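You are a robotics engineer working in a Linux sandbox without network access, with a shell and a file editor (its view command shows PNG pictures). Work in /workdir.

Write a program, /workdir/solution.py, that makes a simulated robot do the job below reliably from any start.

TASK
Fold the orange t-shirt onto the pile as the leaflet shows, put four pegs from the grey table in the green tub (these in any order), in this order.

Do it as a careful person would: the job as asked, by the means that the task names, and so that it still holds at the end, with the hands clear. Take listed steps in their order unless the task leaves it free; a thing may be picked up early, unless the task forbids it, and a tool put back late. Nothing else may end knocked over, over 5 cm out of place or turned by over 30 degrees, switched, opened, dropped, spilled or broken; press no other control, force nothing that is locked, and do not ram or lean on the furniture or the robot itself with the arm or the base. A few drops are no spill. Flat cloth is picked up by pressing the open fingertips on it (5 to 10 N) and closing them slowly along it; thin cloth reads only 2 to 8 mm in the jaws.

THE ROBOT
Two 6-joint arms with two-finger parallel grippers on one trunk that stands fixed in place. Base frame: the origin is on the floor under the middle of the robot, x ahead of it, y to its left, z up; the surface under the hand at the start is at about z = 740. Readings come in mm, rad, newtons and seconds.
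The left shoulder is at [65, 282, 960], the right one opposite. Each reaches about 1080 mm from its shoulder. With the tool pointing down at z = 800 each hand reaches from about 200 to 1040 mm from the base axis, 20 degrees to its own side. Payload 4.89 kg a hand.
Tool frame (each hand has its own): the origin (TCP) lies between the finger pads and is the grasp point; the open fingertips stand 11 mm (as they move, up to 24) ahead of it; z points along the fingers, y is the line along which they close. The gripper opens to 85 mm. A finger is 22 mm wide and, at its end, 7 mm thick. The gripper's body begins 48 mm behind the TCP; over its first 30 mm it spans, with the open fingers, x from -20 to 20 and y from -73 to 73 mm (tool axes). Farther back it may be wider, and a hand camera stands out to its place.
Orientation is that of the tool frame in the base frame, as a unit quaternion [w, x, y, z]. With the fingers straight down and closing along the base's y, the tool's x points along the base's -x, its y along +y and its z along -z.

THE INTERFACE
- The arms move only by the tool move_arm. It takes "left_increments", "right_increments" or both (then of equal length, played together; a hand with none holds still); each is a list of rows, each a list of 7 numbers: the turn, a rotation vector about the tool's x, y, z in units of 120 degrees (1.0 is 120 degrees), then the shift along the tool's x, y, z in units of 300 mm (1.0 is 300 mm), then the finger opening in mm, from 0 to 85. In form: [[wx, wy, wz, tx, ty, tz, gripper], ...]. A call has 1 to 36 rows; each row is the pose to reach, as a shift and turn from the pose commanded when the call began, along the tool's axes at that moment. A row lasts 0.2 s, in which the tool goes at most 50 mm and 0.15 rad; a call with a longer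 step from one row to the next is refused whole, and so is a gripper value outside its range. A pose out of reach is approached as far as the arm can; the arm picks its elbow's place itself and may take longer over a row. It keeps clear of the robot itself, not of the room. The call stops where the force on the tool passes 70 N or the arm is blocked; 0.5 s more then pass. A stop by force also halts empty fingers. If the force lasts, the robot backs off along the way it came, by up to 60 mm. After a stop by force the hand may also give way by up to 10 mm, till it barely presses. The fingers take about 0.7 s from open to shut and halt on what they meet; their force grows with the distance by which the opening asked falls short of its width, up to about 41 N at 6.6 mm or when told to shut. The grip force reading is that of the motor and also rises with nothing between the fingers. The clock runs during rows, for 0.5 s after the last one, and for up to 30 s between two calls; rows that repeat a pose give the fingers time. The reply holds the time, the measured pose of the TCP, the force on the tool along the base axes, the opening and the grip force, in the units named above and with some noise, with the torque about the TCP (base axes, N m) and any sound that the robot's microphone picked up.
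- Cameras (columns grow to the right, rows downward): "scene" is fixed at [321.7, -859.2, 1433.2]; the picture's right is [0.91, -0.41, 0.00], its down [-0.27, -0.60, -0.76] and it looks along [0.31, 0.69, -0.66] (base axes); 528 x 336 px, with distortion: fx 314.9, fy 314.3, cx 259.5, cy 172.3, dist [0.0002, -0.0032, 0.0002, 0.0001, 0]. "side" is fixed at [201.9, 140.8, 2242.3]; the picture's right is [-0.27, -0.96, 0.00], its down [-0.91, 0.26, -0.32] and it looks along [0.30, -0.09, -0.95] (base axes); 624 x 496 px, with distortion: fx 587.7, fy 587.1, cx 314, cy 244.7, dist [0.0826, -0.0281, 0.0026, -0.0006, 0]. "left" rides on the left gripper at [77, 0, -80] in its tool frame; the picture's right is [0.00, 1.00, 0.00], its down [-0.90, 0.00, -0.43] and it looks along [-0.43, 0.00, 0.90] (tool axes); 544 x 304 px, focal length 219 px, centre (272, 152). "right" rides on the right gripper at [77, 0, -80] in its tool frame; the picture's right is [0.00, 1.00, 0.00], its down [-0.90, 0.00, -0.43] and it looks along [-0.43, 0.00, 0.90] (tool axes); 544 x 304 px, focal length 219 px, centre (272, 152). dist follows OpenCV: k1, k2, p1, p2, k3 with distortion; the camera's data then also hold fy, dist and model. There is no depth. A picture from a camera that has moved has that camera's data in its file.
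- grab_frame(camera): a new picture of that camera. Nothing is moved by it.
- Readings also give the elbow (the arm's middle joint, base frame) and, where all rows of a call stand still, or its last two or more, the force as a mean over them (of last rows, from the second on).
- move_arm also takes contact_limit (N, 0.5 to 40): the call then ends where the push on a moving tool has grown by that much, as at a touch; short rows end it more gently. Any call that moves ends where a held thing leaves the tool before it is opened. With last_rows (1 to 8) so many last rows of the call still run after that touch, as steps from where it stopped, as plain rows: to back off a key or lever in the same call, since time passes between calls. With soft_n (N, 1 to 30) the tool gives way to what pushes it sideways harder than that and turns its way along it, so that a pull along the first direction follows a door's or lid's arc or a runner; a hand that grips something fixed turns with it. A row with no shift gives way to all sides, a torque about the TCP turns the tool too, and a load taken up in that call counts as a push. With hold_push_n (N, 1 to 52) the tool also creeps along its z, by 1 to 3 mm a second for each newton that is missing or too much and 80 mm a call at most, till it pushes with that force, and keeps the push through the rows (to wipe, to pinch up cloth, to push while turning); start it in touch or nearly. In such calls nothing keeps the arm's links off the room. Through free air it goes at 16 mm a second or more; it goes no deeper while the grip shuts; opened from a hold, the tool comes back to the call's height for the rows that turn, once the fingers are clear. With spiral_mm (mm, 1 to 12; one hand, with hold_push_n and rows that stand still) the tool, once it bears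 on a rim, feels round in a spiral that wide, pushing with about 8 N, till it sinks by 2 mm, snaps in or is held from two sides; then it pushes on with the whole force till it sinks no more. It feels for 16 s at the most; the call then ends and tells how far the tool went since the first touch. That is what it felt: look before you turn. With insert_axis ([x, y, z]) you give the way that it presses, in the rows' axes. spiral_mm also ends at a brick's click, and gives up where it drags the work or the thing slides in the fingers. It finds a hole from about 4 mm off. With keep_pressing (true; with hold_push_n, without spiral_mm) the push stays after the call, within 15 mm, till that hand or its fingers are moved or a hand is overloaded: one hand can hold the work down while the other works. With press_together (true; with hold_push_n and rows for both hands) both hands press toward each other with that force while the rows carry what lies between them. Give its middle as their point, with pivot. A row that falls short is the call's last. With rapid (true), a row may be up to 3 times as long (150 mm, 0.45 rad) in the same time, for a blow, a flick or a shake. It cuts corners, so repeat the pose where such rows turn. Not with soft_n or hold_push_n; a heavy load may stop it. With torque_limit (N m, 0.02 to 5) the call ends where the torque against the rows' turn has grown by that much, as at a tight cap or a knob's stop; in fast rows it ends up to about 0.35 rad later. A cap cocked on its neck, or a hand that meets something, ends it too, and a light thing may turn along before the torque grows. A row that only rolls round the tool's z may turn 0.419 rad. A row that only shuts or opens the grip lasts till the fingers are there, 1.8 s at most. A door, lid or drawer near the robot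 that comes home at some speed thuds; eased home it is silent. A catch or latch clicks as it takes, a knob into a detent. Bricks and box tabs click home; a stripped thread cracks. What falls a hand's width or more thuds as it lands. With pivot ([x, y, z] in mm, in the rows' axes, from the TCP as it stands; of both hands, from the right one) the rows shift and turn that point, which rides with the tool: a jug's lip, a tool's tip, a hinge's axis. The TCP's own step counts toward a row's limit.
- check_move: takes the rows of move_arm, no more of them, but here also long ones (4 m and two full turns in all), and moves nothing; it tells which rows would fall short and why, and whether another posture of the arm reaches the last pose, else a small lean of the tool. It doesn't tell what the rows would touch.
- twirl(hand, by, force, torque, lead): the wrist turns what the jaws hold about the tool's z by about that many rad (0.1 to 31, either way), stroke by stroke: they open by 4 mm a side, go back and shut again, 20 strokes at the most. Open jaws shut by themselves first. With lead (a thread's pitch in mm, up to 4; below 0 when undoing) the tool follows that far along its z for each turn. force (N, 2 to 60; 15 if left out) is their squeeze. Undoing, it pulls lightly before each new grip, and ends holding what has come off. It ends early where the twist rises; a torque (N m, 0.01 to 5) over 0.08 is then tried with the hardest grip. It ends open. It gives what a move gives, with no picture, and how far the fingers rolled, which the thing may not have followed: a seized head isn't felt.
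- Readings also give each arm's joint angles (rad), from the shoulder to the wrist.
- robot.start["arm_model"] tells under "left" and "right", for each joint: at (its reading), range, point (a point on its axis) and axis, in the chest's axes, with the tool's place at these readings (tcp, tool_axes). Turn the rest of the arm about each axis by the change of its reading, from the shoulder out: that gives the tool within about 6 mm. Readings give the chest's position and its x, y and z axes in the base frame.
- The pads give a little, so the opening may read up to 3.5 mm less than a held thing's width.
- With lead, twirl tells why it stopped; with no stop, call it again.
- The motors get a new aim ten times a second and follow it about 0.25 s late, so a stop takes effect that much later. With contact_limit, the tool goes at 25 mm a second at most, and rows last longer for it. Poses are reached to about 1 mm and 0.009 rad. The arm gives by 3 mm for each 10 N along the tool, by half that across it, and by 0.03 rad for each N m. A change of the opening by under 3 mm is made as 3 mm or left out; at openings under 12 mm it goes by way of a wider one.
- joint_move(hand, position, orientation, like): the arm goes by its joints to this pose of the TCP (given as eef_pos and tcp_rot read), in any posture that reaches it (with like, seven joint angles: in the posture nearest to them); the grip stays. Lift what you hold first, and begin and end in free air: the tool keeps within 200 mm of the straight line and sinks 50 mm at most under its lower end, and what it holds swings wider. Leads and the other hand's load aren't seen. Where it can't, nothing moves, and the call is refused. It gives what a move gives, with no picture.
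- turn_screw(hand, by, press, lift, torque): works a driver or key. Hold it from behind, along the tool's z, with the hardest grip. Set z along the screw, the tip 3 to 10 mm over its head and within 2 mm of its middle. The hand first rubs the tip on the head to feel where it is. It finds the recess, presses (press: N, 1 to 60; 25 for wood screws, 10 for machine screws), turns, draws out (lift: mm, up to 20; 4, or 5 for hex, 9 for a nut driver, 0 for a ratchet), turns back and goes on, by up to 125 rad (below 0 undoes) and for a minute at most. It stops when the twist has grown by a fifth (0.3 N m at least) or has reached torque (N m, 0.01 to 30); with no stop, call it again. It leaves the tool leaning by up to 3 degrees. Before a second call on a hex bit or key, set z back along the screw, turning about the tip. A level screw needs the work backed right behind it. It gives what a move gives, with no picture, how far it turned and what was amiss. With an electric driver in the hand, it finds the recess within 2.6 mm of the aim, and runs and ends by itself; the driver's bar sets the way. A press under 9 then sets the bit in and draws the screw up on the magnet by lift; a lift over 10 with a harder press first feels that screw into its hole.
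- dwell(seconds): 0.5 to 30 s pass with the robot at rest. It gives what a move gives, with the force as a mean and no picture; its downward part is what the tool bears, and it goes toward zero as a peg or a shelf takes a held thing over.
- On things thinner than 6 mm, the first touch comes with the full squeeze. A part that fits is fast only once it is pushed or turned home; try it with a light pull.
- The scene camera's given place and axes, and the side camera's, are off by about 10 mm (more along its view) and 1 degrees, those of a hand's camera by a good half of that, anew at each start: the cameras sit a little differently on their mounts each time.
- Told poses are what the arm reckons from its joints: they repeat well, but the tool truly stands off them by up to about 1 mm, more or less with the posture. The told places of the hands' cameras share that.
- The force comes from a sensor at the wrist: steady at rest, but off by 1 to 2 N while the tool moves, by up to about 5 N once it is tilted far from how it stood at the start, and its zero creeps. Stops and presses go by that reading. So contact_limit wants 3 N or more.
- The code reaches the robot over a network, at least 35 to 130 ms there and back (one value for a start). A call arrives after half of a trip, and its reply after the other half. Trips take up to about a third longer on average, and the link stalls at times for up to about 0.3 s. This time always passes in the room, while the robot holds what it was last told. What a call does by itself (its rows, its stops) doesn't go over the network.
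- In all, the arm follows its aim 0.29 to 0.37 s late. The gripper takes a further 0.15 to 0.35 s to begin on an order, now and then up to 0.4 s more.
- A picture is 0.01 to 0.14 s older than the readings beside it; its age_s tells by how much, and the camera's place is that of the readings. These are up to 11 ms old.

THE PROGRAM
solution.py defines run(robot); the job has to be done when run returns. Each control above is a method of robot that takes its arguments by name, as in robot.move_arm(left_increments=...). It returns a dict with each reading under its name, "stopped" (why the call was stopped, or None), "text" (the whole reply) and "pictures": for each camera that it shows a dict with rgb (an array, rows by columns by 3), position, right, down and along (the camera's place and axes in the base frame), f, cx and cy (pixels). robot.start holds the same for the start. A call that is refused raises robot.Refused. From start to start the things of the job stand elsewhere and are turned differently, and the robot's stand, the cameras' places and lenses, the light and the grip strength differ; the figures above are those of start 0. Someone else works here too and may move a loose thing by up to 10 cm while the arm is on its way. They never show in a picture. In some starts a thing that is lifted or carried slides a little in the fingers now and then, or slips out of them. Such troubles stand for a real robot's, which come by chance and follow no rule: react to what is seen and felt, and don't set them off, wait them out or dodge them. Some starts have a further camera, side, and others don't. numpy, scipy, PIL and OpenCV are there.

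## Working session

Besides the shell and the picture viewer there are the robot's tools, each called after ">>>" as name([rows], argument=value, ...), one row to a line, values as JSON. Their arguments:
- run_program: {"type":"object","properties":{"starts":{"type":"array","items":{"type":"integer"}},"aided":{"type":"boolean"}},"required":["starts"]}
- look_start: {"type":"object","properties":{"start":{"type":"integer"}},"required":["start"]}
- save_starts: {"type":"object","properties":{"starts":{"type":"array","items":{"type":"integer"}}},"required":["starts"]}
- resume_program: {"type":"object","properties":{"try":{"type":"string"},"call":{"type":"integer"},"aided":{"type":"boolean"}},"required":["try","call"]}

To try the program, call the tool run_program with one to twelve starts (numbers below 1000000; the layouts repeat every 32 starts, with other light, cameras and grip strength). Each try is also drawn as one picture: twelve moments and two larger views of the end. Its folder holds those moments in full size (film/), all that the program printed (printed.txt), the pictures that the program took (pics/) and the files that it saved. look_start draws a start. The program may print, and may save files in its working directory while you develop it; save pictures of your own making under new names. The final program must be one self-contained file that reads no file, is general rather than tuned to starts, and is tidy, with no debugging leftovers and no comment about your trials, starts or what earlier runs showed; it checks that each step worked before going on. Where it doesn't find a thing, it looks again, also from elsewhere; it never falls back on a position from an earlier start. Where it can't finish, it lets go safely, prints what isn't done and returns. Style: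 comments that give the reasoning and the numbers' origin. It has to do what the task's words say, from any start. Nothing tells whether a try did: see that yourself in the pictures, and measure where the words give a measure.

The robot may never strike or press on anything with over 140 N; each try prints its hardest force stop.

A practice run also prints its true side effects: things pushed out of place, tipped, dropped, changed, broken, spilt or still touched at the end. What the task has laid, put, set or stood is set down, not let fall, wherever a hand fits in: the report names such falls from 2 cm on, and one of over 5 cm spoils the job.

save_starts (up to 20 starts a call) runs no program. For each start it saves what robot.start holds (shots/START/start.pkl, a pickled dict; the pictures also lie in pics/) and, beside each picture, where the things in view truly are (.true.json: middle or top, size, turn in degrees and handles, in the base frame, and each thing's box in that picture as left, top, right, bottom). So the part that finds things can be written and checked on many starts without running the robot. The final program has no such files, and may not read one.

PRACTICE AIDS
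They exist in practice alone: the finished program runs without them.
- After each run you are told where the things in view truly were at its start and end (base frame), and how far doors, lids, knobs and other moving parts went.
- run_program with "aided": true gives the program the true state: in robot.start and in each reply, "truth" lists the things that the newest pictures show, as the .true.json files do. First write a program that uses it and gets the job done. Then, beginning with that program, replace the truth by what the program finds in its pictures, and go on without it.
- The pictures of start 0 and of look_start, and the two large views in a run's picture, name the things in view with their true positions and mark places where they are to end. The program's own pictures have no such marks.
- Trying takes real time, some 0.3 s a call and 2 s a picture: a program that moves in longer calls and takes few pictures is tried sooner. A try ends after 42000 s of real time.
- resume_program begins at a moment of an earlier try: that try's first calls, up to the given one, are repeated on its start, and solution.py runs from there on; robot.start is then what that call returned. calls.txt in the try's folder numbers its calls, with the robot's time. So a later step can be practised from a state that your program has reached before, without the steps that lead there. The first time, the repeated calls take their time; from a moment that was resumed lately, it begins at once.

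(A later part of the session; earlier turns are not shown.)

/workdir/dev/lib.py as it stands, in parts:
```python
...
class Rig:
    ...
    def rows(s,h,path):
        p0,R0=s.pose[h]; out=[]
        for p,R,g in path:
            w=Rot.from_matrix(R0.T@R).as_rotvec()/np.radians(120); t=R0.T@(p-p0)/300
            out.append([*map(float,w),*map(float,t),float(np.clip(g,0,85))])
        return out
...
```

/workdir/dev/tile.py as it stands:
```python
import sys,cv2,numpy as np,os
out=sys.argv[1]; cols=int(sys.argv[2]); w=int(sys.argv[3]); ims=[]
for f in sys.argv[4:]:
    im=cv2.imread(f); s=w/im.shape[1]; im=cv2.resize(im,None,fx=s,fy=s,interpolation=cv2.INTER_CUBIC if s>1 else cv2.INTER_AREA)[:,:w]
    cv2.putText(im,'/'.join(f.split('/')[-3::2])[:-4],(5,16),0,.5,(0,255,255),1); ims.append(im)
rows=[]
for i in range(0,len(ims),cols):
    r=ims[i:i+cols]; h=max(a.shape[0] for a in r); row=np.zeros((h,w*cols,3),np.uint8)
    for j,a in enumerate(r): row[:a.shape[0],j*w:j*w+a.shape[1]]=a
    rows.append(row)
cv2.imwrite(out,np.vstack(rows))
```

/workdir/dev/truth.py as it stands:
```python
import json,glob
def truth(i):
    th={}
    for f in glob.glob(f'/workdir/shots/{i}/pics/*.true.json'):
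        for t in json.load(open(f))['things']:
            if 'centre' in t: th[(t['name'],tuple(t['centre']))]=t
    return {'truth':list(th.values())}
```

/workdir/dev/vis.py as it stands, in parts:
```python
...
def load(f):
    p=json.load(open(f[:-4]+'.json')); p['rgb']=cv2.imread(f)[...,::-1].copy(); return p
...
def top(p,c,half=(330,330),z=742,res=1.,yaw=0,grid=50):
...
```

>>> run_program(starts=[0,2,6,8,10,11,16,21])

```text
start 0: the program ran to its end; ended at 304 s after 170 calls; force stops 0; side effects: none; picture: runs/012_start0/film.png
truly, at the start (base frame, mm): orange t-shirt middle [646.0, -35.0, 742.0], its own corners (two of the hem, then the upper outer ends) [[408.0, 121.0, 742.0], [423.0, -211.0, 742.0], [771.0, -281.0, 744.0], [750.0, 218.0, 750.0]], the middle of its top edge [848.0, -26.0, 742.0], 100% lying open; peg middle [995.0, -328.0, 748.0], turned 30.0 degrees; green tub top [535.0, 443.0, 743.0], turned 143.0 degrees; peg middle [914.0, 477.0, 748.0], turned -174.0 degrees; peg middle [780.0, 233.0, 748.0], turned -106.0 degrees; peg middle [372.0, -478.0, 748.0], turned 87.0 degrees; green tub middle [535.0, 443.0, 767.0], turned 143.0 degrees; folded t-shirt middle [559.0, -394.0, 771.0], turned -73.0 degrees; folded t-shirt middle [562.0, -398.0, 750.0], turned -75.0 degrees
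truly, at the end (base frame, mm): orange t-shirt middle [546.0, -395.0, 791.0], its own corners (two of the hem, then the upper outer ends) [[613.0, -316.0, 787.0], [646.0, -417.0, 784.0], [581.0, -335.0, 791.0], [598.0, -425.0, 796.0]], the middle of its top edge [662.0, -354.0, 783.0], 31% lying open; peg middle [552.0, 465.0, 752.0], turned -34.0 degrees; green tub top [538.0, 446.0, 743.0], turned 144.0 degrees; peg middle [530.0, 436.0, 752.0], turned 143.0 degrees; peg middle [556.0, 433.0, 768.0], turned 14.0 degrees; peg middle [524.0, 461.0, 768.0], turned -171.0 degrees; leaflet middle [1060.0, -17.0, 873.0], turned -86.0 degrees
The shirt's edges (near, far, right, left) are off the pile's by [5. 6. 5. 7.] mm.
The shirt is on the pile and the pegs are in the tub.

start 2: the program ran to its end; ended at 130 s after 77 calls; force stops 0; side effects: line tee is still touched; picture: runs/012_start2/film.png
truly, at the start (base frame, mm): orange t-shirt middle [513.0, -2.0, 742.0], its own corners (two of the hem, then the upper outer ends) [[281.0, 164.0, 742.0], [282.0, -169.0, 742.0], [628.0, -254.0, 743.0], [627.0, 250.0, 743.0]], the middle of its top edge [716.0, -2.0, 742.0], 100% lying open; peg middle [659.0, -370.0, 748.0], turned 27.0 degrees; peg middle [754.0, 523.0, 748.0], turned 157.0 degrees; peg middle [942.0, 390.0, 748.0], turned 10.0 degrees; peg middle [663.0, -514.0, 748.0], turned 87.0 degrees; green tub middle [461.0, 428.0, 767.0], turned 17.0 degrees; folded t-shirt middle [420.0, -458.0, 771.0], turned -99.0 degrees; folded t-shirt middle [417.0, -472.0, 750.0], turned -102.0 degrees
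truly, at the end (base frame, mm): orange t-shirt middle [404.0, -457.0, 792.0], its own corners (two of the hem, then the upper outer ends) [[499.0, -407.0, 789.0], [482.0, -539.0, 785.0], [447.0, -435.0, 793.0], [455.0, -498.0, 798.0]], the middle of its top edge [523.0, -485.0, 783.0], 32% lying open; peg middle [659.0, -370.0, 748.0], turned 27.0 degrees; peg middle [754.0, 523.0, 748.0], turned 157.0 degrees; peg middle [942.0, 390.0, 748.0], turned 10.0 degrees; peg middle [663.0, -514.0, 748.0], turned 87.0 degrees; folded t-shirt middle [420.0, -458.0, 771.0], turned -99.0 degrees; folded t-shirt middle [417.0, -472.0, 750.0], turned -102.0 degrees
The shirt is not on the pile and the pegs are not in the tub: a move ended early (fell short).
The hands could not be drawn clear: a move ended early (fell short).

start 6: the program ran to its end; ended at 71 s after 49 calls; force stops 0; side effects: none; picture: runs/012_start6/film.png
truly, at the start (base frame, mm): orange t-shirt middle [464.0, -46.0, 742.0], its own corners (two of the hem, then the upper outer ends) [[225.0, 110.0, 742.0], [240.0, -223.0, 742.0], [590.0, -293.0, 743.0], [567.0, 211.0, 743.0]], the middle of its top edge [667.0, -37.0, 742.0], 100% lying open; peg middle [654.0, 418.0, 748.0], turned 80.0 degrees; green tub top [398.0, 266.0, 743.0], turned -28.0 degrees; peg middle [937.0, -401.0, 748.0], turned -169.0 degrees; peg middle [938.0, 291.0, 748.0], turned -10.0 degrees; peg middle [795.0, -419.0, 748.0], turned -122.0 degrees; folded t-shirt middle [418.0, -466.0, 771.0], turned -82.0 degrees; folded t-shirt middle [420.0, -469.0, 750.0], turned -84.0 degrees; green tub middle [398.0, 266.0, 767.0], turned -28.0 degrees; leaflet middle [809.0, -69.0, 873.0], turned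 -89.0 degrees
truly, at the end (base frame, mm): orange t-shirt middle [431.0, -95.0, 745.0], its own corners (two of the hem, then the upper outer ends) [[649.0, -26.0, 756.0], [661.0, -212.0, 751.0], [327.0, -316.0, 743.0], [318.0, -110.0, 764.0]], the middle of its top edge [234.0, -85.0, 742.0], 77% lying open; peg middle [654.0, 418.0, 748.0], turned 80.0 degrees; green tub top [398.0, 266.0, 743.0], turned -28.0 degrees; peg middle [937.0, -401.0, 748.0], turned -169.0 degrees; peg middle [938.0, 291.0, 748.0], turned -10.0 degrees; peg middle [795.0, -419.0, 748.0], turned -122.0 degrees; leaflet middle [809.0, -69.0, 873.0], turned -89.0 degrees; folded t-shirt middle [418.0, -466.0, 771.0], turned -82.0 degrees; folded t-shirt middle [420.0, -469.0, 750.0], turned -84.0 degrees
The shirt is not on the pile and the pegs are not in the tub: a move ended early (fell short).

start 8: the program ran to its end; ended at 331 s after 185 calls; force stops 0; side effects: none; picture: runs/012_start8/film.png
truly, at the start (base frame, mm): orange t-shirt middle [604.0, -5.0, 742.0], its own corners (two of the hem, then the upper outer ends) [[364.0, 150.0, 742.0], [381.0, -183.0, 742.0], [731.0, -251.0, 743.0], [706.0, 253.0, 743.0]], the middle of its top edge [807.0, 5.0, 742.0], 100% lying open; peg middle [932.0, -349.0, 748.0], turned -156.0 degrees; green tub top [497.0, 339.0, 743.0], turned -161.0 degrees; peg middle [1030.0, 251.0, 748.0], turned -153.0 degrees; peg middle [833.0, -508.0, 748.0], turned -121.0 degrees; peg middle [806.0, 350.0, 748.0], turned -86.0 degrees; green tub middle [497.0, 339.0, 767.0], turned -161.0 degrees; folded t-shirt middle [536.0, -444.0, 771.0], turned -98.0 degrees; folded t-shirt middle [533.0, -458.0, 750.0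], turned -101.0 degrees
truly, at the end (base frame, mm): orange t-shirt middle [522.0, -437.0, 791.0], its own corners (two of the hem, then the upper outer ends) [[616.0, -382.0, 787.0], [603.0, -494.0, 788.0], [575.0, -411.0, 793.0], [572.0, -478.0, 798.0]], the middle of its top edge [644.0, -446.0, 783.0], 32% lying open; peg middle [505.0, 323.0, 752.0], turned 18.0 degrees; green tub top [497.0, 339.0, 743.0], turned -161.0 degrees; peg middle [495.0, 356.0, 752.0], turned -161.0 degrees; peg middle [475.0, 336.0, 768.0], turned 70.0 degrees; peg middle [516.0, 346.0, 768.0], turned -117.0 degrees; leaflet middle [1039.0, -25.0, 873.0], turned -97.0 degrees
The shirt's edges (near, far, right, left) are off the pile's by [ 7.  4.  2. 16.] mm.
Looking again, because a peg is not where it was.
The shirt is on the pile and the pegs are in the tub.

start 10: the program ran to its end; ended at 57 s after 39 calls; force stops 0; side effects: none; picture: runs/012_start10/film.png
truly, at the start (base frame, mm): orange t-shirt middle [671.0, -30.0, 742.0], its own corners (two of the hem, then the upper outer ends) [[431.0, 124.0, 742.0], [449.0, -208.0, 742.0], [799.0, -276.0, 743.0], [773.0, 228.0, 743.0]], the middle of its top edge [874.0, -19.0, 742.0], 100% lying open; peg middle [964.0, -315.0, 748.0], turned -115.0 degrees; green tub top [563.0, 263.0, 743.0], turned -76.0 degrees; peg middle [1008.0, -525.0, 748.0], turned -19.0 degrees; peg middle [636.0, 533.0, 748.0], turned 83.0 degrees; peg middle [915.0, 406.0, 748.0], turned 169.0 degrees; green tub middle [563.0, 263.0, 767.0], turned -76.0 degrees; folded t-shirt middle [585.0, -415.0, 771.0], turned -100.0 degrees; folded t-shirt middle [582.0, -428.0, 750.0], turned -102.0 degrees
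truly, at the end (base frame, mm): orange t-shirt middle [635.0, -69.0, 743.0], its own corners (two of the hem, then the upper outer ends) [[840.0, 103.0, 759.0], [874.0, -214.0, 754.0], [535.0, -319.0, 748.0], [500.0, 165.0, 743.0]], the middle of its top edge [433.0, -83.0, 742.0], 100% lying open; peg middle [964.0, -315.0, 748.0], turned -115.0 degrees; green tub top [563.0, 263.0, 743.0], turned -76.0 degrees; peg middle [1008.0, -525.0, 748.0], turned -19.0 degrees; peg middle [636.0, 533.0, 748.0], turned 83.0 degrees; peg middle [915.0, 406.0, 748.0], turned 169.0 degrees; green tub middle [563.0, 263.0, 767.0], turned -76.0 degrees; leaflet middle [1088.0, 39.0, 873.0], turned -95.0 degrees
The shirt is not on the pile and the pegs are not in the tub: a move ended early (fell short).

start 11: the program ran to its end; ended at 74 s after 51 calls; force stops 0; side effects: none; picture: runs/012_start11/film.png
truly, at the start (base frame, mm): orange t-shirt middle [471.0, -229.0, 742.0], its own corners (two of the hem, then the upper outer ends) [[231.0, -75.0, 742.0], [249.0, -408.0, 742.0], [600.0, -474.0, 743.0], [571.0, 30.0, 743.0]], the middle of its top edge [674.0, -217.0, 742.0], 100% lying open; peg middle [885.0, 85.0, 748.0], turned -156.0 degrees; green tub top [447.0, 183.0, 743.0], turned 159.0 degrees; peg middle [314.0, 230.0, 748.0], turned 101.0 degrees; peg middle [761.0, -797.0, 748.0], turned -109.0 degrees; peg middle [642.0, -804.0, 748.0], turned 70.0 degrees; folded t-shirt middle [376.0, -688.0, 771.0], turned -102.0 degrees; green tub middle [447.0, 183.0, 767.0], turned 159.0 degrees; leaflet middle [831.0, -287.0, 873.0], turned -81.0 degrees; folded t-shirt middle [372.0, -700.0, 750.0], turned -104.0 degrees
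truly, at the end (base frame, mm): orange t-shirt middle [465.0, -279.0, 746.0], its own corners (two of the hem, then the upper outer ends) [[669.0, -166.0, 744.0], [644.0, -350.0, 765.0], [356.0, -426.0, 756.0], [369.0, -326.0, 751.0]], the middle of its top edge [266.0, -292.0, 742.0], 71% lying open; peg middle [885.0, 85.0, 748.0], turned -156.0 degrees; green tub top [447.0, 183.0, 743.0], turned 159.0 degrees; peg middle [314.0, 230.0, 748.0], turned 101.0 degrees; peg middle [761.0, -797.0, 748.0], turned -109.0 degrees; peg middle [642.0, -804.0, 748.0], turned 70.0 degrees; folded t-shirt middle [376.0, -688.0, 771.0], turned -102.0 degrees
The shirt is not on the pile and the pegs are not in the tub: the shirt has not the shape that it should have now.

start 16: the program ran to its end; ended at 354 s after 212 calls; force stops 0; side effects: none; picture: runs/012_start16/film.png
truly, at the start (base frame, mm): orange t-shirt middle [678.0, 89.0, 742.0], its own corners (two of the hem, then the upper outer ends) [[435.0, 239.0, 742.0], [459.0, -93.0, 742.0], [811.0, -154.0, 743.0], [774.0, 349.0, 743.0]], the middle of its top edge [880.0, 104.0, 742.0], 100% lying open; peg middle [889.0, -479.0, 748.0], turned -160.0 degrees; green tub top [601.0, 555.0, 743.0], turned -101.0 degrees; peg middle [901.0, 486.0, 748.0], turned 14.0 degrees; peg middle [554.0, -522.0, 748.0], turned 62.0 degrees; peg middle [772.0, 471.0, 748.0], turned -129.0 degrees; folded t-shirt middle [662.0, -306.0, 771.0], turned -68.0 degrees; folded t-shirt middle [664.0, -314.0, 750.0], turned -71.0 degrees; green tub middle [601.0, 555.0, 767.0], turned -101.0 degrees
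truly, at the end (base frame, mm): orange t-shirt middle [648.0, -310.0, 792.0], its own corners (two of the hem, then the upper outer ends) [[711.0, -212.0, 787.0], [756.0, -337.0, 788.0], [672.0, -246.0, 791.0], [695.0, -334.0, 797.0]], the middle of its top edge [760.0, -266.0, 783.0], 32% lying open; peg middle [619.0, 551.0, 752.0], turned 78.0 degrees; green tub top [601.0, 555.0, 743.0], turned -101.0 degrees; peg middle [586.0, 561.0, 752.0], turned -102.0 degrees; peg middle [595.0, 533.0, 768.0], turned 129.0 degrees; peg middle [607.0, 575.0, 768.0], turned 124.0 degrees; leaflet middle [1065.0, 178.0, 873.0], turned -94.0 degrees
The shirt's edges (near, far, right, left) are off the pile's by [ 7.  1.  7. 10.] mm.
The shirt is on the pile and the pegs are in the tub.

start 21: the program ran to its end; ended at 321 s after 190 calls; force stops 0; side effects: none; picture: runs/012_start21/film.png
truly, at the start (base frame, mm): orange t-shirt middle [736.0, 44.0, 742.0], its own corners (two of the hem, then the upper outer ends) [[498.0, 200.0, 742.0], [512.0, -132.0, 742.0], [862.0, -203.0, 743.0], [840.0, 301.0, 743.0]], the middle of its top edge [939.0, 53.0, 742.0], 100% lying open; peg middle [842.0, 459.0, 748.0], turned 52.0 degrees; green tub top [618.0, 379.0, 743.0], turned 67.0 degrees; peg middle [927.0, -435.0, 748.0], turned 101.0 degrees; peg middle [825.0, -461.0, 748.0], turned -83.0 degrees; peg middle [945.0, 382.0, 748.0], turned -87.0 degrees; folded t-shirt middle [616.0, -357.0, 771.0], turned -86.0 degrees; folded t-shirt middle [618.0, -363.0, 750.0], turned -88.0 degrees; green tub middle [618.0, 379.0, 767.0], turned 67.0 degrees
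truly, at the end (base frame, mm): orange t-shirt middle [594.0, -358.0, 792.0], its own corners (two of the hem, then the upper outer ends) [[665.0, -314.0, 793.0], [691.0, -407.0, 787.0], [623.0, -310.0, 797.0], [645.0, -402.0, 793.0]], the middle of its top edge [719.0, -349.0, 783.0], 31% lying open; peg middle [637.0, 373.0, 752.0], turned -112.0 degrees; green tub top [618.0, 379.0, 743.0], turned 67.0 degrees; peg middle [605.0, 386.0, 752.0], turned -113.0 degrees; peg middle [609.0, 358.0, 768.0], turned -62.0 degrees; peg middle [629.0, 397.0, 768.0], turned 112.0 degrees; leaflet middle [1087.0, 60.0, 873.0], turned -97.0 degrees
The shirt's edges (near, far, right, left) are off the pile's by [13. -4.  1.  4.] mm.
Looking again, because a peg is not where it was.
The shirt is on the pile and the pegs are in the tub.
```

```bash
cd /workdir; ls runs | tail -9; for s in 2 6 10 11; do echo == $s; tail -n 7 runs/012_start$s/log.txt | cut -c1-600; done
```

```text
011_start11
012_start0
012_start10
012_start11
012_start16
012_start2
012_start21
012_start6
012_start8
== 2
   pic 35 right lay_on_pile.take_hold
113.0 1227s lay_on_pile.take_hold l tip[488  70   7] err[-0.6 -0.4  0.3] w42.0 f[1 1 1] r tip[477 -69   7] err[ 0.2 -0.4  0.4] w42.0 f[1 0 1]  
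116.2 1359s lay_on_pile.take_hold l tip[468  70   6] err[ 1.  -0.8  3.7] w7.6 f[3 0 6] r tip[458 -68   7] err[1.6 0.2 4. ] w7.2 f[2 1 6]  
118.9 1460s lay_on_pile l tip[327  78 280] err[-1.4 -0.1 -2.3] w7.2 f[0 0 0] r tip[320 -62 280] err[-1.4  0.1 -1.8] w7.2 f[0 0 0]  
124.7 1658s lay_on_pile l tip[ 340 -375   54] err[-0.9  0.4 -0.9] w7.2 f[ 3 -2  5] r tip[ 324 -514   54] err[-1.9  0.3 -1.3] w7.2 f[2 0 3]  
127.5 1778s lay_on_pile.slide_off l tip[ 306 -369   53] err[ 30.5  -3.7 -81.2] w30.0 f[1 0 0] r tip[ 284 -508   54] err[ 26.6  -5.1 -79.9] w30.4 f[0 0 1]  ['left hand out of reach, approached as far as the arm can: row 7 (row 7: the arm would meet the other arm; short by 5.0 mm and 0.0 rad)']
129.9 1831s let_go l tip[ 306 -369   76] err[  0.2   0.6 -73.8] w30.0 f[0 0 0]  ['left hand out of reach, approached as far as the arm can: row 4 (row 4: the arm would meet the other arm; short by 9.0 mm and 0.0 rad)']
== 6
61.7 671s fold_side.release l tip[601 -26 115] err[-0.1 -0.8 -4.3] w36.5 f[-1  0  1] r tip[ 325 -106  115] err[-0.5 -1.1 -3.3] w35.8 f[ 0  0 -1]  
64.4 677s fold_side.see_shirt.look.travel.travel l tip[403 107 376] err[ 0.2 -1.9 -2.9] w85.1 f[-1  0  0] r tip[ 416 -233  376] err[-1.3 -1.5 -3.7] w85.1 f[-1  0 -1]  
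   pic 23 left fold_side.see_shirt.look
   pic 24 right fold_side.see_shirt.look
67.5 687s fold_side.take_hold.travel.travel l tip[ 358 -190  171] err[ 20.3 120.3 114. ] w32.3 f[0 0 0] r tip[ 564 -215  160] err[-47.8  -6.3 103.2] w32.3 f[0 0 0]  ['left hand out of reach, approached as far as the arm can: row 10 (row 10: the arm would meet the other arm; short by 20.0 mm and 0.017 rad)']
69.0 690s let_go l tip[ 358 -190  171] err[0.1 0.3 0.2] w32.3 f[0 0 0]  
70.5 693s let_go r tip[ 564 -215  160] err[-0.1  0.   0.2] w32.3 f[0 0 0]  
== 10
46.1 511s turn_face_down.release l tip[877 101 101] err[-0.5 -0.4 -2.6] w36.4 f[ 0  0 -1] r tip[ 894 -204  102] err[-0.1 -1.5 -4.8] w36.4 f[0 0 0]  
49.8 519s turn_face_down.see_shirt.look.travel.travel l tip[607 103 376] err[ 0.1 -0.2 -2.7] w84.8 f[ 1  0 -1] r tip[ 626 -236  376] err[ 1.1 -1.5 -3.6] w85.1 f[0 0 0]  
   pic 19 left turn_face_down.see_shirt.look
   pic 20 right turn_face_down.see_shirt.look
54.2 533s fold_side.take_hold.travel.travel r tip[573  81 135] err[  9.4 -57.4  77.6] w31.7 f[0 0 0] l tip[780  91 119] err[-18.8   0.3  61.5] w32.0 f[0 0 0]  ['right hand out of reach, approached as far as the arm can: row 10 (row 10: the arm would meet the other arm; short by 25.0 mm and 0.035 rad)']
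55.6 536s let_go l tip[780  91 150] err[ 0.   0.2 -0.3] w32.0 f[ 1  0 -1]  
57.1 540s let_go r tip[573  81 150] err[0.3 0.2 0.5] w31.7 f[-1  0  0]  
== 11
   pic 23 left fold_side.see_shirt.look
   pic 24 right fold_side.see_shirt.look
70.5 718s fold_side.see_shirt.look.travel.travel l tip[364 -83 375] err[-0.1  0.3  0.6] w84.8 f[-1  0  0] r tip[ 433 -438  375] err[-0.4 -0.7 -0.2] w85.3 f[ 1  0 -1]  
   pic 25 left fold_side.see_shirt.look
   pic 26 right fold_side.see_shirt.look
72.3 723s let_go l tip[364 -83 376] err[0.1 0.  0. ] w84.8 f[-1  0  0]  
73.8 725s let_go r tip[ 432 -438  375] err[0.1 0.  0. ] w85.3 f[ 1  0 -1]  
```

View /workdir/runs/012_start0/film.png

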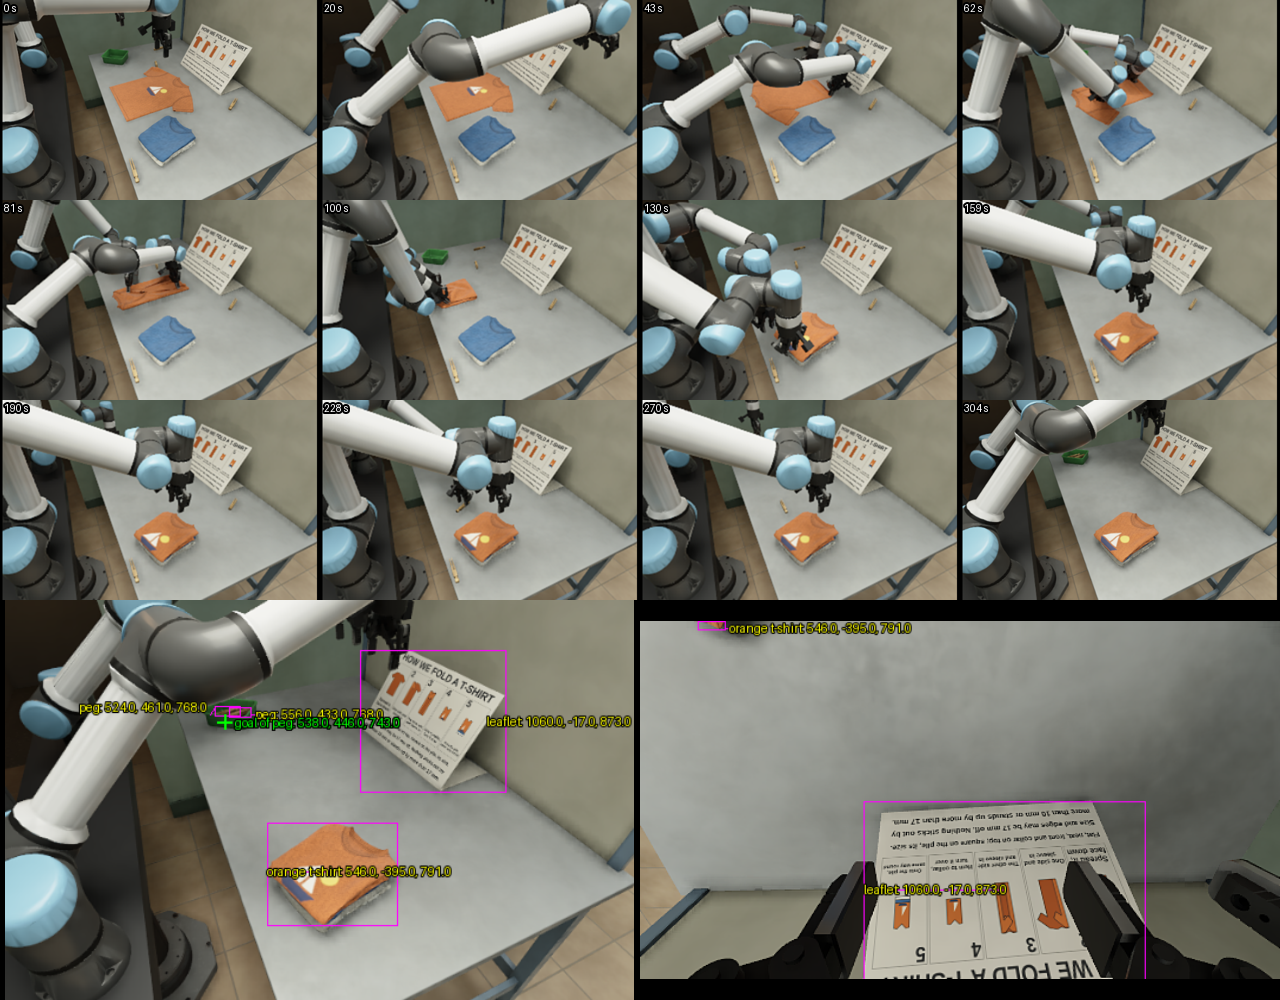

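```bash
cd /workdir; ls runs/012_start6 runs/012_start6/film; tail -n 5 runs/012_start6/calls.txt | cut -c1-400; ls runs/012_start11/pics | tail -8; python dev/tile.py /tmp/t.png 3 520 $(ls runs/012_start2/film/* | sort | tail -n 3| head -1) $(ls runs/012_start6/film/* | sort | tail -n 3 | head -1) $(ls runs/012_start10/film/* | sort| tail -n 3 | head -1) $(ls runs/012_start11/pics/*.png | tail -n 4 | head -3)
```

```text
runs/012_start6:
calls.txt
film
film.png
log.txt
pics
printed.txt
solution.py

runs/012_start6/film:
00_0s.png
01_5s.png
02_11s.png
03_17s.png
04_23s.png
05_28s.png
06_44s.png
07_51s.png
08_59s.png
09_64s.png
10_71s.png
11_71s.png
45 64.5 s grab_frame
46 64.6 s grab_frame
47 67.5 s move_arm
48 69.0 s move_arm
49 70.5 s move_arm
055_left.json
055_left.png
056_right.json
056_right.png
058_left.json
058_left.png
059_right.json
059_right.png
```

```bash
cd /workdir; cat dev/dry.py | head -150; grep -l check_move dev/*
```

```text
"""fake robot: kinematics, flat rendering and a state machine for the cloth"""
import sys,pickle,io,contextlib,os,traceback; sys.path[:0]=['/workdir','/workdir/dev']
import numpy as np, cv2
from scipy.spatial.transform import Rotation as Rot
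import solution as S, lib
from solution import Frame, vec, TABLE
from truth import truth
LEAF=pickle.load(open('/workdir/dev/leaf.pkl','rb')) if os.path.exists('/workdir/dev/leaf.pkl') else {}
def world(i):
    T=truth(i); F=lib.true_frame(T); front=Frame(F.o,F.yaw)
    p=sorted(lib.truth_of(T,'folded t-shirt'),key=lambda t:-t['centre'][2])
    pile=Frame(p[0]['centre'],p[0]['yaw']+90) if p else front.moved(170,-385,-5)
    t=lib.truth_of(T,'green tub')[0]
    leaf=Frame(LEAF[i][:2],LEAF[i][2]) if i in LEAF else front.moved(490,0 if i not in (8,12,27) else -60)
    return front,pile,Frame(t['centre'],t['yaw']),leaf,[Frame(p['centre'],p['yaw']) for p in lib.truth_of(T,'peg')]
class Fake:
    class Refused(Exception): pass
    def __init__(s,i):
        s.start=pickle.load(open(f'/workdir/shots/{i}/start.pkl','rb')); s.r=dict(s.start); s.r['stopped']=None
        s.front,s.pile,s.tub,s.leaf,s.pegs=world(i); s.shirt=s.front.moved(433,0,180); s.stage=0; s.shape=S.SHIRT; s.z=1.5
        s.n=0; s.rows=0; s.pics=0; s.log={}; s.hold={h:None for h in S.HANDS}; s.pose={h:S.Pose(vec(*s.r[h+'_eef_pos']),lib.qmat(s.r[h+'_tcp_rot']),85.) for h in S.HANDS}
        w=S.Workplace.__new__(S.Workplace); w.pegs=[]; w.pile,w.tub,w.leaflet,w.pile_top=s.pile,s.tub,s.leaf,42
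        d=w.room().data; d=d[(S.depth_in(S.TUB,s.tub,d)<5)]; s.room=S.cKDTree(d[d[:,0]<d[:,0].max()-.1]); s.notes=[]
    def where(s):
        n=[f.name for f in traceback.extract_stack() if f.filename.endswith('solution.py')]
        return '.'.join(x[:9] for x in n if x not in('run','go','fold_shirt','clear_pegs','move_peg'))
    def note(s,k,v): s.log[k]=min(s.log.get(k,(999,'')),(round(v),s.where()))
    def move_arm(s,left_increments=None,right_increments=None,**kw):
        s.n+=1; rows={h:r for h,r in (('left',left_increments),('right',right_increments)) if r}; p0=dict(s.pose); k=3 if kw.get('rapid') else 1
        n=len(next(iter(rows.values()))); assert n<=36 and all(len(r)==n for r in rows.values()); s.rows+=n+3
        for j in range(n):
            for h in rows:
                r=rows[h][j]; a=p0[h]; q=S.Pose(a.place+a.axes@np.array(r[3:6])*300,a.axes@Rot.from_rotvec(np.array(r[:3])*np.radians(120)).as_matrix(),r[6]); o=s.pose[h]
                assert np.linalg.norm(q.place-o.place)<=50*k and Rot.from_matrix(q.axes.T@o.axes).magnitude()<=.15*k,(s.n,h,'step')
                s.pose[h]=q; s.note('reach',S.spare_reach(h,q)); s.note('room',S.clearance(s.room,h,q))
                _,_,ahead,left=S.arm_plane(h,q); e=np.cross(q.axes[:,2],left); roll=np.degrees(np.arctan2(np.cross(-e,q.axes[:,0])@q.axes[:,2],-e@q.axes[:,0])); s.note('roll',175-abs(roll))
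                if q.opening<1 and s.hold[h] is None:
                    if 'hold_push_n' in kw: s.hold[h]='cloth'; s.note('pinchlean',-S.tilt(q)); abs(q.axes[2,0])>.01 and s.notes.append(f"{s.stage}{h[0]}{np.degrees(np.arcsin(q.axes[2,0])):.0f}/{np.degrees(np.arcsin(q.axes[2,1])):.0f}")
                    for p in s.pegs:
                        if np.linalg.norm(p.origin-q.tip)<25 and s.hold[h] is None and 'hold_push_n' not in kw: s.hold[h]=(p,q); S.tilt(q)>8 and s.notes.append(f"P{h[0]}{S.tilt(q):.0f}")
                    if isinstance(s.hold[h],tuple): s.pegs.remove(s.hold[h][0])
            if all(v=='cloth' for v in s.hold.values()):
                if s.stage==4:
                    s.note('laylean',-max(S.tilt(p) for p in s.pose.values()))
                    s.note('far',-s.pile.local(s.pose['left'].tip)[0]); s.aside=s.pile.local(s.pose['left'].tip)[1]-70
                if all(p.opening>10 for p in s.pose.values()):
                    s.hold={h:None for h in S.HANDS}; s.stage+=1; mid=(s.pose['left'].tip+s.pose['right'].tip)/2
                    if s.stage==1: s.shirt=s.front.moved(-8,s.front.local(mid)[1]); s.notes.append(f"shift{s.front.local(mid)[1]:.0f}")
                    if s.stage==2: s.shape=S.outline_of(S.OPEN_SIDE,S.FOLDED_SIDE); s.z=3
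                    if s.stage==3: s.shape=S.STRIP
                    if s.stage==4: s.shape=S.PACKET; s.z=9
                    if s.stage==5: s.shirt=s.pile.moved(99.5,0,180); s.z=54; s.notes.append(f'aside{s.aside:.0f}')
            for h in rows:
                if isinstance(s.hold[h],tuple) and s.pose[h].opening>20:
                    p,g=s.hold[h]; q=s.pose[h]; M=q.axes@g.axes.T; s.pegs.append(Frame(q.tip+M@(p.origin-g.tip),S.heading(M@p.u))); s.hold[h]=None
            s.note('gap',S.gap(s.pose))
        for h in rows:
            q=s.pose[h]; x=Rot.from_matrix(q.axes).as_quat(); s.r[h+'_eef_pos']=list(q.place); s.r[h+'_tcp_rot']=[x[3],*x[:3]]
            s.r[h+'_grip_width']=q.opening if s.hold[h] is None else 6. if s.hold[h]=='cloth' else 14.
        return dict(s.r)
    def grab_frame(s,camera):
        s.pics+=1; q=s.pose[camera]; ax=q.axes@S.CAMERA_AXES; pos=q.place+q.axes@S.CAMERA; im=np.full((304*2,544*2,3),150,np.uint8)
        def poly(P,c):
            d=(P-pos)@ax
            c2=[]
            for p,n in zip(d,np.roll(d,-1,0)):
                if p[2]>20: c2.append(p)
                if (p[2]>20)!=(n[2]>20): c2.append(p+(n-p)*(20-p[2])/(n[2]-p[2]))
            if len(c2)<3: return
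            d=np.array(c2)
            cv2.fillPoly(im,[np.round((d[:,:2]/d[:,2:]*438+(543.5,303.5))*8).astype(np.int32)],c,shift=3)
        O=(225,118,58)
        if s.stage<5: poly(s.shirt.at(*s.shape.T,s.z),O)
        if s.stage==0: poly(s.shirt.at(*(S.PILE*.4+(170,0)).T,2),(230,230,230))
        for z in (0,34): poly(s.pile.at(*S.PILE.T,z),(70,110,170))
        if s.stage==5: poly(s.shirt.at(*s.shape.T,s.z),O)
        for z in (0,20,40,55): poly(s.tub.at(*(S.TUB*(.86+.14*z/55)).T,z),(50,120,50))
        for p in s.pegs: poly(p.at(*S.PEG.T,8),(190,155,105))
        face=lambda b,z:s.leaf.at(.51*np.array(z),b,z)
        poly(face([-210,210,210,-210],[0,0,265,265]),(235,235,235))
        for b,w in zip((165,82,0,-82,-165),(33,26,14,14,14)): poly(face([b-w,b+w,b+w,b-w],[145,145,185,185]),O)
        r={}; r['pictures']={camera:dict(rgb=cv2.resize(im,(544,304),interpolation=cv2.INTER_AREA),position=pos,right=ax[:,0],down=ax[:,1],along=ax[:,2],f=219,cx=272,cy=152)}
        return r
if __name__=='__main__':
    for i in map(int,sys.argv[1:]):
        f=Fake(i); out=io.StringIO()
        with contextlib.redirect_stdout(out): S.run(f)
        txt=[l for l in out.getvalue().split('\n') if l and 'are off the' not in l and 'is on the pile and the pegs' not in l and not l.startswith('#')]
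        bad={k:v if k in('gap','room','reach','roll') else v[0] for k,v in f.log.items() if (k=='far' and v[0]>-160) or v[0]<dict(gap=12,room=4,reach=-4,roll=25,pinchlean=-999,laylean=-45,far=-999)[k]}
        print(i,f.n,bad,' '.join(f.notes),txt,flush=True)
```

View /tmp/t.png

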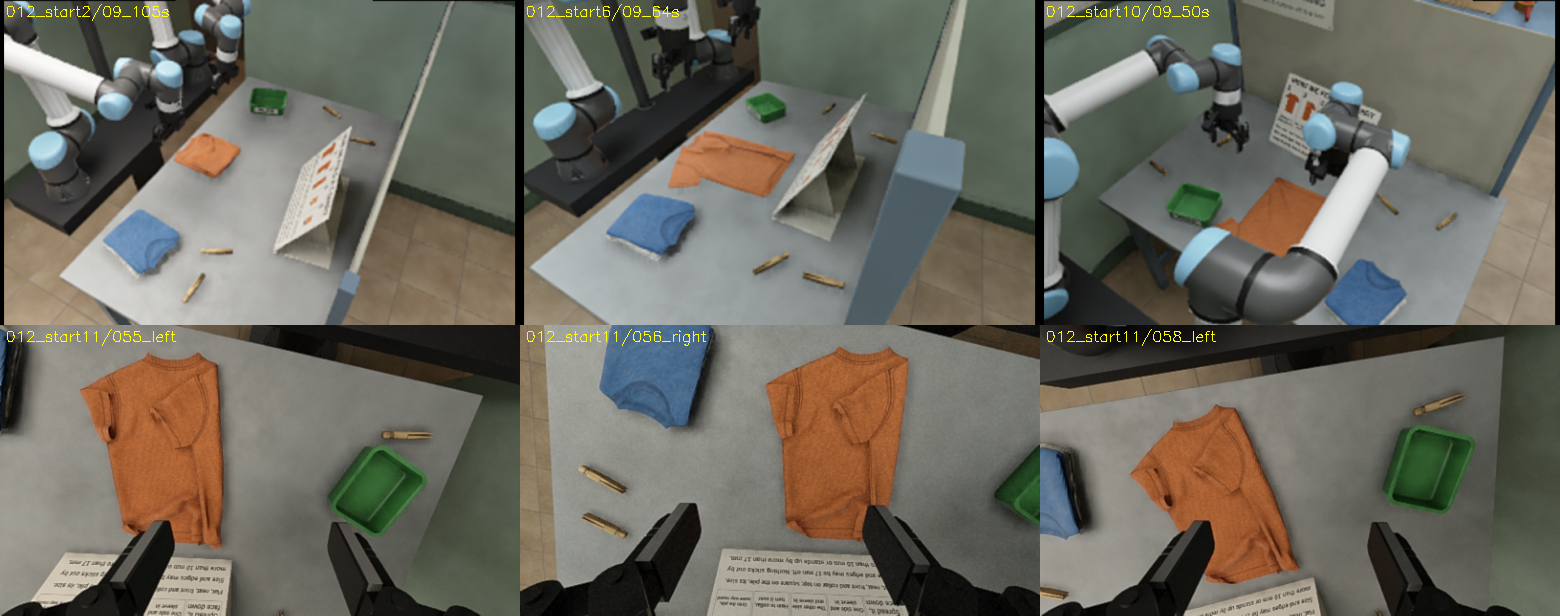

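```bash
cd /workdir; cat dev/vis.py; cat dev/tops.py; grep pic runs/012_start0/log.txt | awk '{print $2,$3,$4}' | tr '\n' ';' | cut -c1-2500; ls runs/012_start0/pics | grep png | tr '\n' ' ' | cut -c1-600
```

```text
import numpy as np, cv2, json
def load(f):
    p=json.load(open(f[:-4]+'.json')); p['rgb']=cv2.imread(f)[...,::-1].copy(); return p
def project(p,X):
    d=X-np.array(p['position']); z=d@np.array(p['along']); z=np.where(z>1,z,np.nan)
    x=d@np.array(p['right'])/z; y=d@np.array(p['down'])/z
    if 'dist' in p:
        k1,k2,p1,p2,k3=p['dist']; r=x*x+y*y; k=1+r*(k1+r*(k2+r*k3))
        x,y=x*k+2*p1*x*y+p2*(r+2*x*x), y*k+p1*(r+2*y*y)+2*p2*x*y
    return np.nan_to_num(p['f']*x+p['cx']-.5,nan=-1e3),np.nan_to_num(p.get('fy',p['f'])*y+p['cy']-.5,nan=-1e3)
def top(p,c,half=(330,330),z=742,res=1.,yaw=0,grid=50):
    a=np.arange(half[0],-half[0],-res); b=np.arange(half[1],-half[1],-res)
    A,B=np.meshgrid(a,b,indexing='ij'); cs,sn=np.cos(np.radians(yaw)),np.sin(np.radians(yaw))
    X=np.stack([c[0]+A*cs-B*sn,c[1]+A*sn+B*cs,A*0+z],-1)
    u,v=project(p,X); im=cv2.remap(p['rgb'][...,::-1].copy(),u.astype('f'),v.astype('f'),cv2.INTER_CUBIC)
    if grid:
        for i in range(-10,11):
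            for j in range(-10,11):
                cv2.drawMarker(im,(int((half[1]-j*grid)/res),int((half[0]-i*grid)/res)),(255,255,0) if i or j else (0,0,255),cv2.MARKER_CROSS,5,1)
    return im
import sys,glob,os; sys.path.insert(0,'dev')
from vis import *
from truth import truth
# usage: tops.py out run cam idx starts...
out,run,cam,idx=sys.argv[1],sys.argv[2],sys.argv[3],int(sys.argv[4]); ims=[]
for s in sys.argv[5:]:
    f=sorted(glob.glob(f'runs/{run}_start{s}/pics/*_{cam}.png'))[idx]; p=load(f)
    c=[t for t in truth(int(s)%32)['truth'] if t['name']=='orange t-shirt'][0]['centre']; im=top(p,(c[0]-20,c[1]),(270,300),res=1.7,grid=0)
    cv2.putText(im,s,(5,20),0,.7,(0,255,255),2); ims.append(im)
while len(ims)%4: ims.append(ims[0]*0)
cv2.imwrite(out,np.vstack([np.hstack(ims[i:i+4]) for i in range(0,len(ims),4)]))
1 left find_shirt.look;2 right find_shirt.look;3 left find_shirt.look;4 right find_shirt.look;5 left find_shirt.look;6 right find_shirt.look;7 left find_shirt.look;8 right find_shirt.look;9 left find_things.look_round.look;10 right find_things.look_round.look;11 left find_things.look_round.look;12 right find_things.look_round.look;13 left find_things.look_round.look;14 right find_things.look_round.look;15 left find_things.look_round.look;16 right find_things.look_round.look;17 left turn_face_down.take_hold;18 right turn_face_down.take_hold;19 left turn_face_down.see_shirt.look;20 right turn_face_down.see_shirt.look;21 right fold_side.take_hold;22 left fold_side.take_hold;23 left fold_side.see_shirt.look;24 right fold_side.see_shirt.look;25 left fold_side.take_hold;26 right fold_side.take_hold;27 left fold_side.see_shirt.look;28 right fold_side.see_shirt.look;29 left fold_hem.take_hold;30 right fold_hem.take_hold;31 left fold_hem.see_shirt.look;32 right fold_hem.see_shirt.look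;33 right lay_on_pile.see_pile.look;34 left lay_on_pile.take_hold;35 right lay_on_pile.take_hold;36 right misfit_on_pile.look;37 left look_round.look;38 right look_round.look;39 left look_round.look;40 right look_round.look;41 left look_round.look;42 right look_round.look;43 left look_round.look;44 right look_round.look;2060s move_peg.put_in_tub.pick_peg.travel.travel l;45 left move_peg.put_in_tub.pick_peg;2065s move_peg.put_in_tub.pick_peg l;2069s move_peg.put_in_tub.pick_peg l;2074s move_peg.put_in_tub.pick_peg l;2078s move_peg.put_in_tub.pick_peg l;46 left move_peg.put_in_tub;2121s move_peg.put_in_tub.pick_peg.travel.travel l;47 left move_peg.put_in_tub.pick_peg;2127s move_peg.put_in_tub.pick_peg l;2131s move_peg.put_in_tub.pick_peg l;2136s move_peg.put_in_tub.pick_peg l;2140s move_peg.put_in_tub.pick_peg l;48 left move_peg.put_in_tub;2182s move_peg.pass_on.pick_peg.travel.travel r;49 right move_peg.pass_on.pick_peg;2186s move_peg.pass_on.pick_peg r;2189s move_peg.pass_on.pick_peg r;2195s move_peg.pass_on.pick_peg r;2199s move_peg.pass_on.pick_peg r;2241s move_peg.put_in_tub.pick_peg.travel.travel l;50 left move_peg.put_in_tub.pick_peg;2245s move_peg.put_in_tub.pick_peg l;2249s move_peg.put_in_tub.pick_peg l;2256s move_peg.put_in_tub.pick_peg l;2260s move_peg.put_in_tub.pick_peg l;51 left move_peg.put_in_tub;2313s move_peg.pass_on.pick_peg.travel.travel r;52 right move_peg.pass_on.pick_peg;2319s move_peg.pass_on.pick_peg r;2323s move_peg.pass_on.pick_peg r;2331s move_peg.pass_on.pic
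000_left.png 000_right.png 000_scene.png 000_side.png 002_left.png 003_right.png 005_left.png 006_right.png 009_left.png 010_right.png 012_left.png 013_right.png 016_left.png 017_right.png 019_left.png 020_right.png 023_left.png 024_right.png 026_left.png 027_right.png 030_left.png 031_right.png 042_left.png 043_right.png 045_right.png 046_left.png 055_left.png 056_right.png 058_left.png 059_right.png 068_left.png 069_right.png 071_left.png 072_right.png 081_left.png 082_right.png 084_right.png 087_left.png 088_right.png 097_right.png 100_left.png 101_right.png 103_left.png 104_right.png 106_l
```

```bash
cd /workdir; cat > dev/stages.py <<'E'
import sys,glob; sys.path.insert(0,'dev')
from vis import *
# usage: stages.py out run res starts...   rows=starts, columns=views after each step
def pics(d):
    L=[l.split() for l in open(d+'/log.txt') if l.startswith('   pic ')]
    F=[f for f in sorted(glob.glob(d+'/pics/*.png')) if '/000_' not in f and ('left' in f or 'right' in f)]
    return [(l[3] if len(l)>3 else '',f) for l,f in zip(L,F)]
def centre(p,z):
    im=top(p,(600,0),(600,900),z,5,grid=0).astype(int); m=((im[...,2]-im[...,1]>45)&(im[...,2]-im[...,0]>70)).astype('u1')
    n,lab,st,c=cv2.connectedComponentsWithStats(m)
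    if n<2: return (600,0)
    k=1+st[1:,4].argmax(); x,y,w,h=st[k,:4]; return (1200-5*(y+h/2),900-5*(x+w/2))
if __name__=='__main__':
    out,run,res=sys.argv[1],sys.argv[2],float(sys.argv[3]); rows=[]
    for s in sys.argv[4:]:
        P=pics(f'runs/{run}_start{s}'); ims=[]; last=None
        for k,(w,f) in enumerate(P):
            if ('see_shirt' in w and 'left' in f) or 'misfit' in w:
                p=load(f); z=800 if 'misfit' in w else 744; small='hem' in w or 'misfit' in w
                im=top(p,centre(p,z),(270*(.6 if small else 1),(280 if 'turn' in w else 220)*(.6 if small else 1)),z,res*(.6 if small else 1),grid=0)
                im=im[:int(540/res)]; cv2.putText(im,s+' '+w[:9],(3,14),0,.45,(0,255,255),1); ims.append(im)
        if ims: rows.append(np.hstack([cv2.resize(i,(i.shape[1],int(540/res))) for i in ims]))
    W=max(r.shape[1] for r in rows); cv2.imwrite(out,np.vstack([np.pad(r,((0,0),(0,W-r.shape[1]),(0,0))) for r in rows]))
E
python dev/stages.py /tmp/t.png 012 1.8 0 2 8 16; python dev/stages.py /tmp/u.png 012 1.8 21 6 10 11
```

```text
(no output)
```

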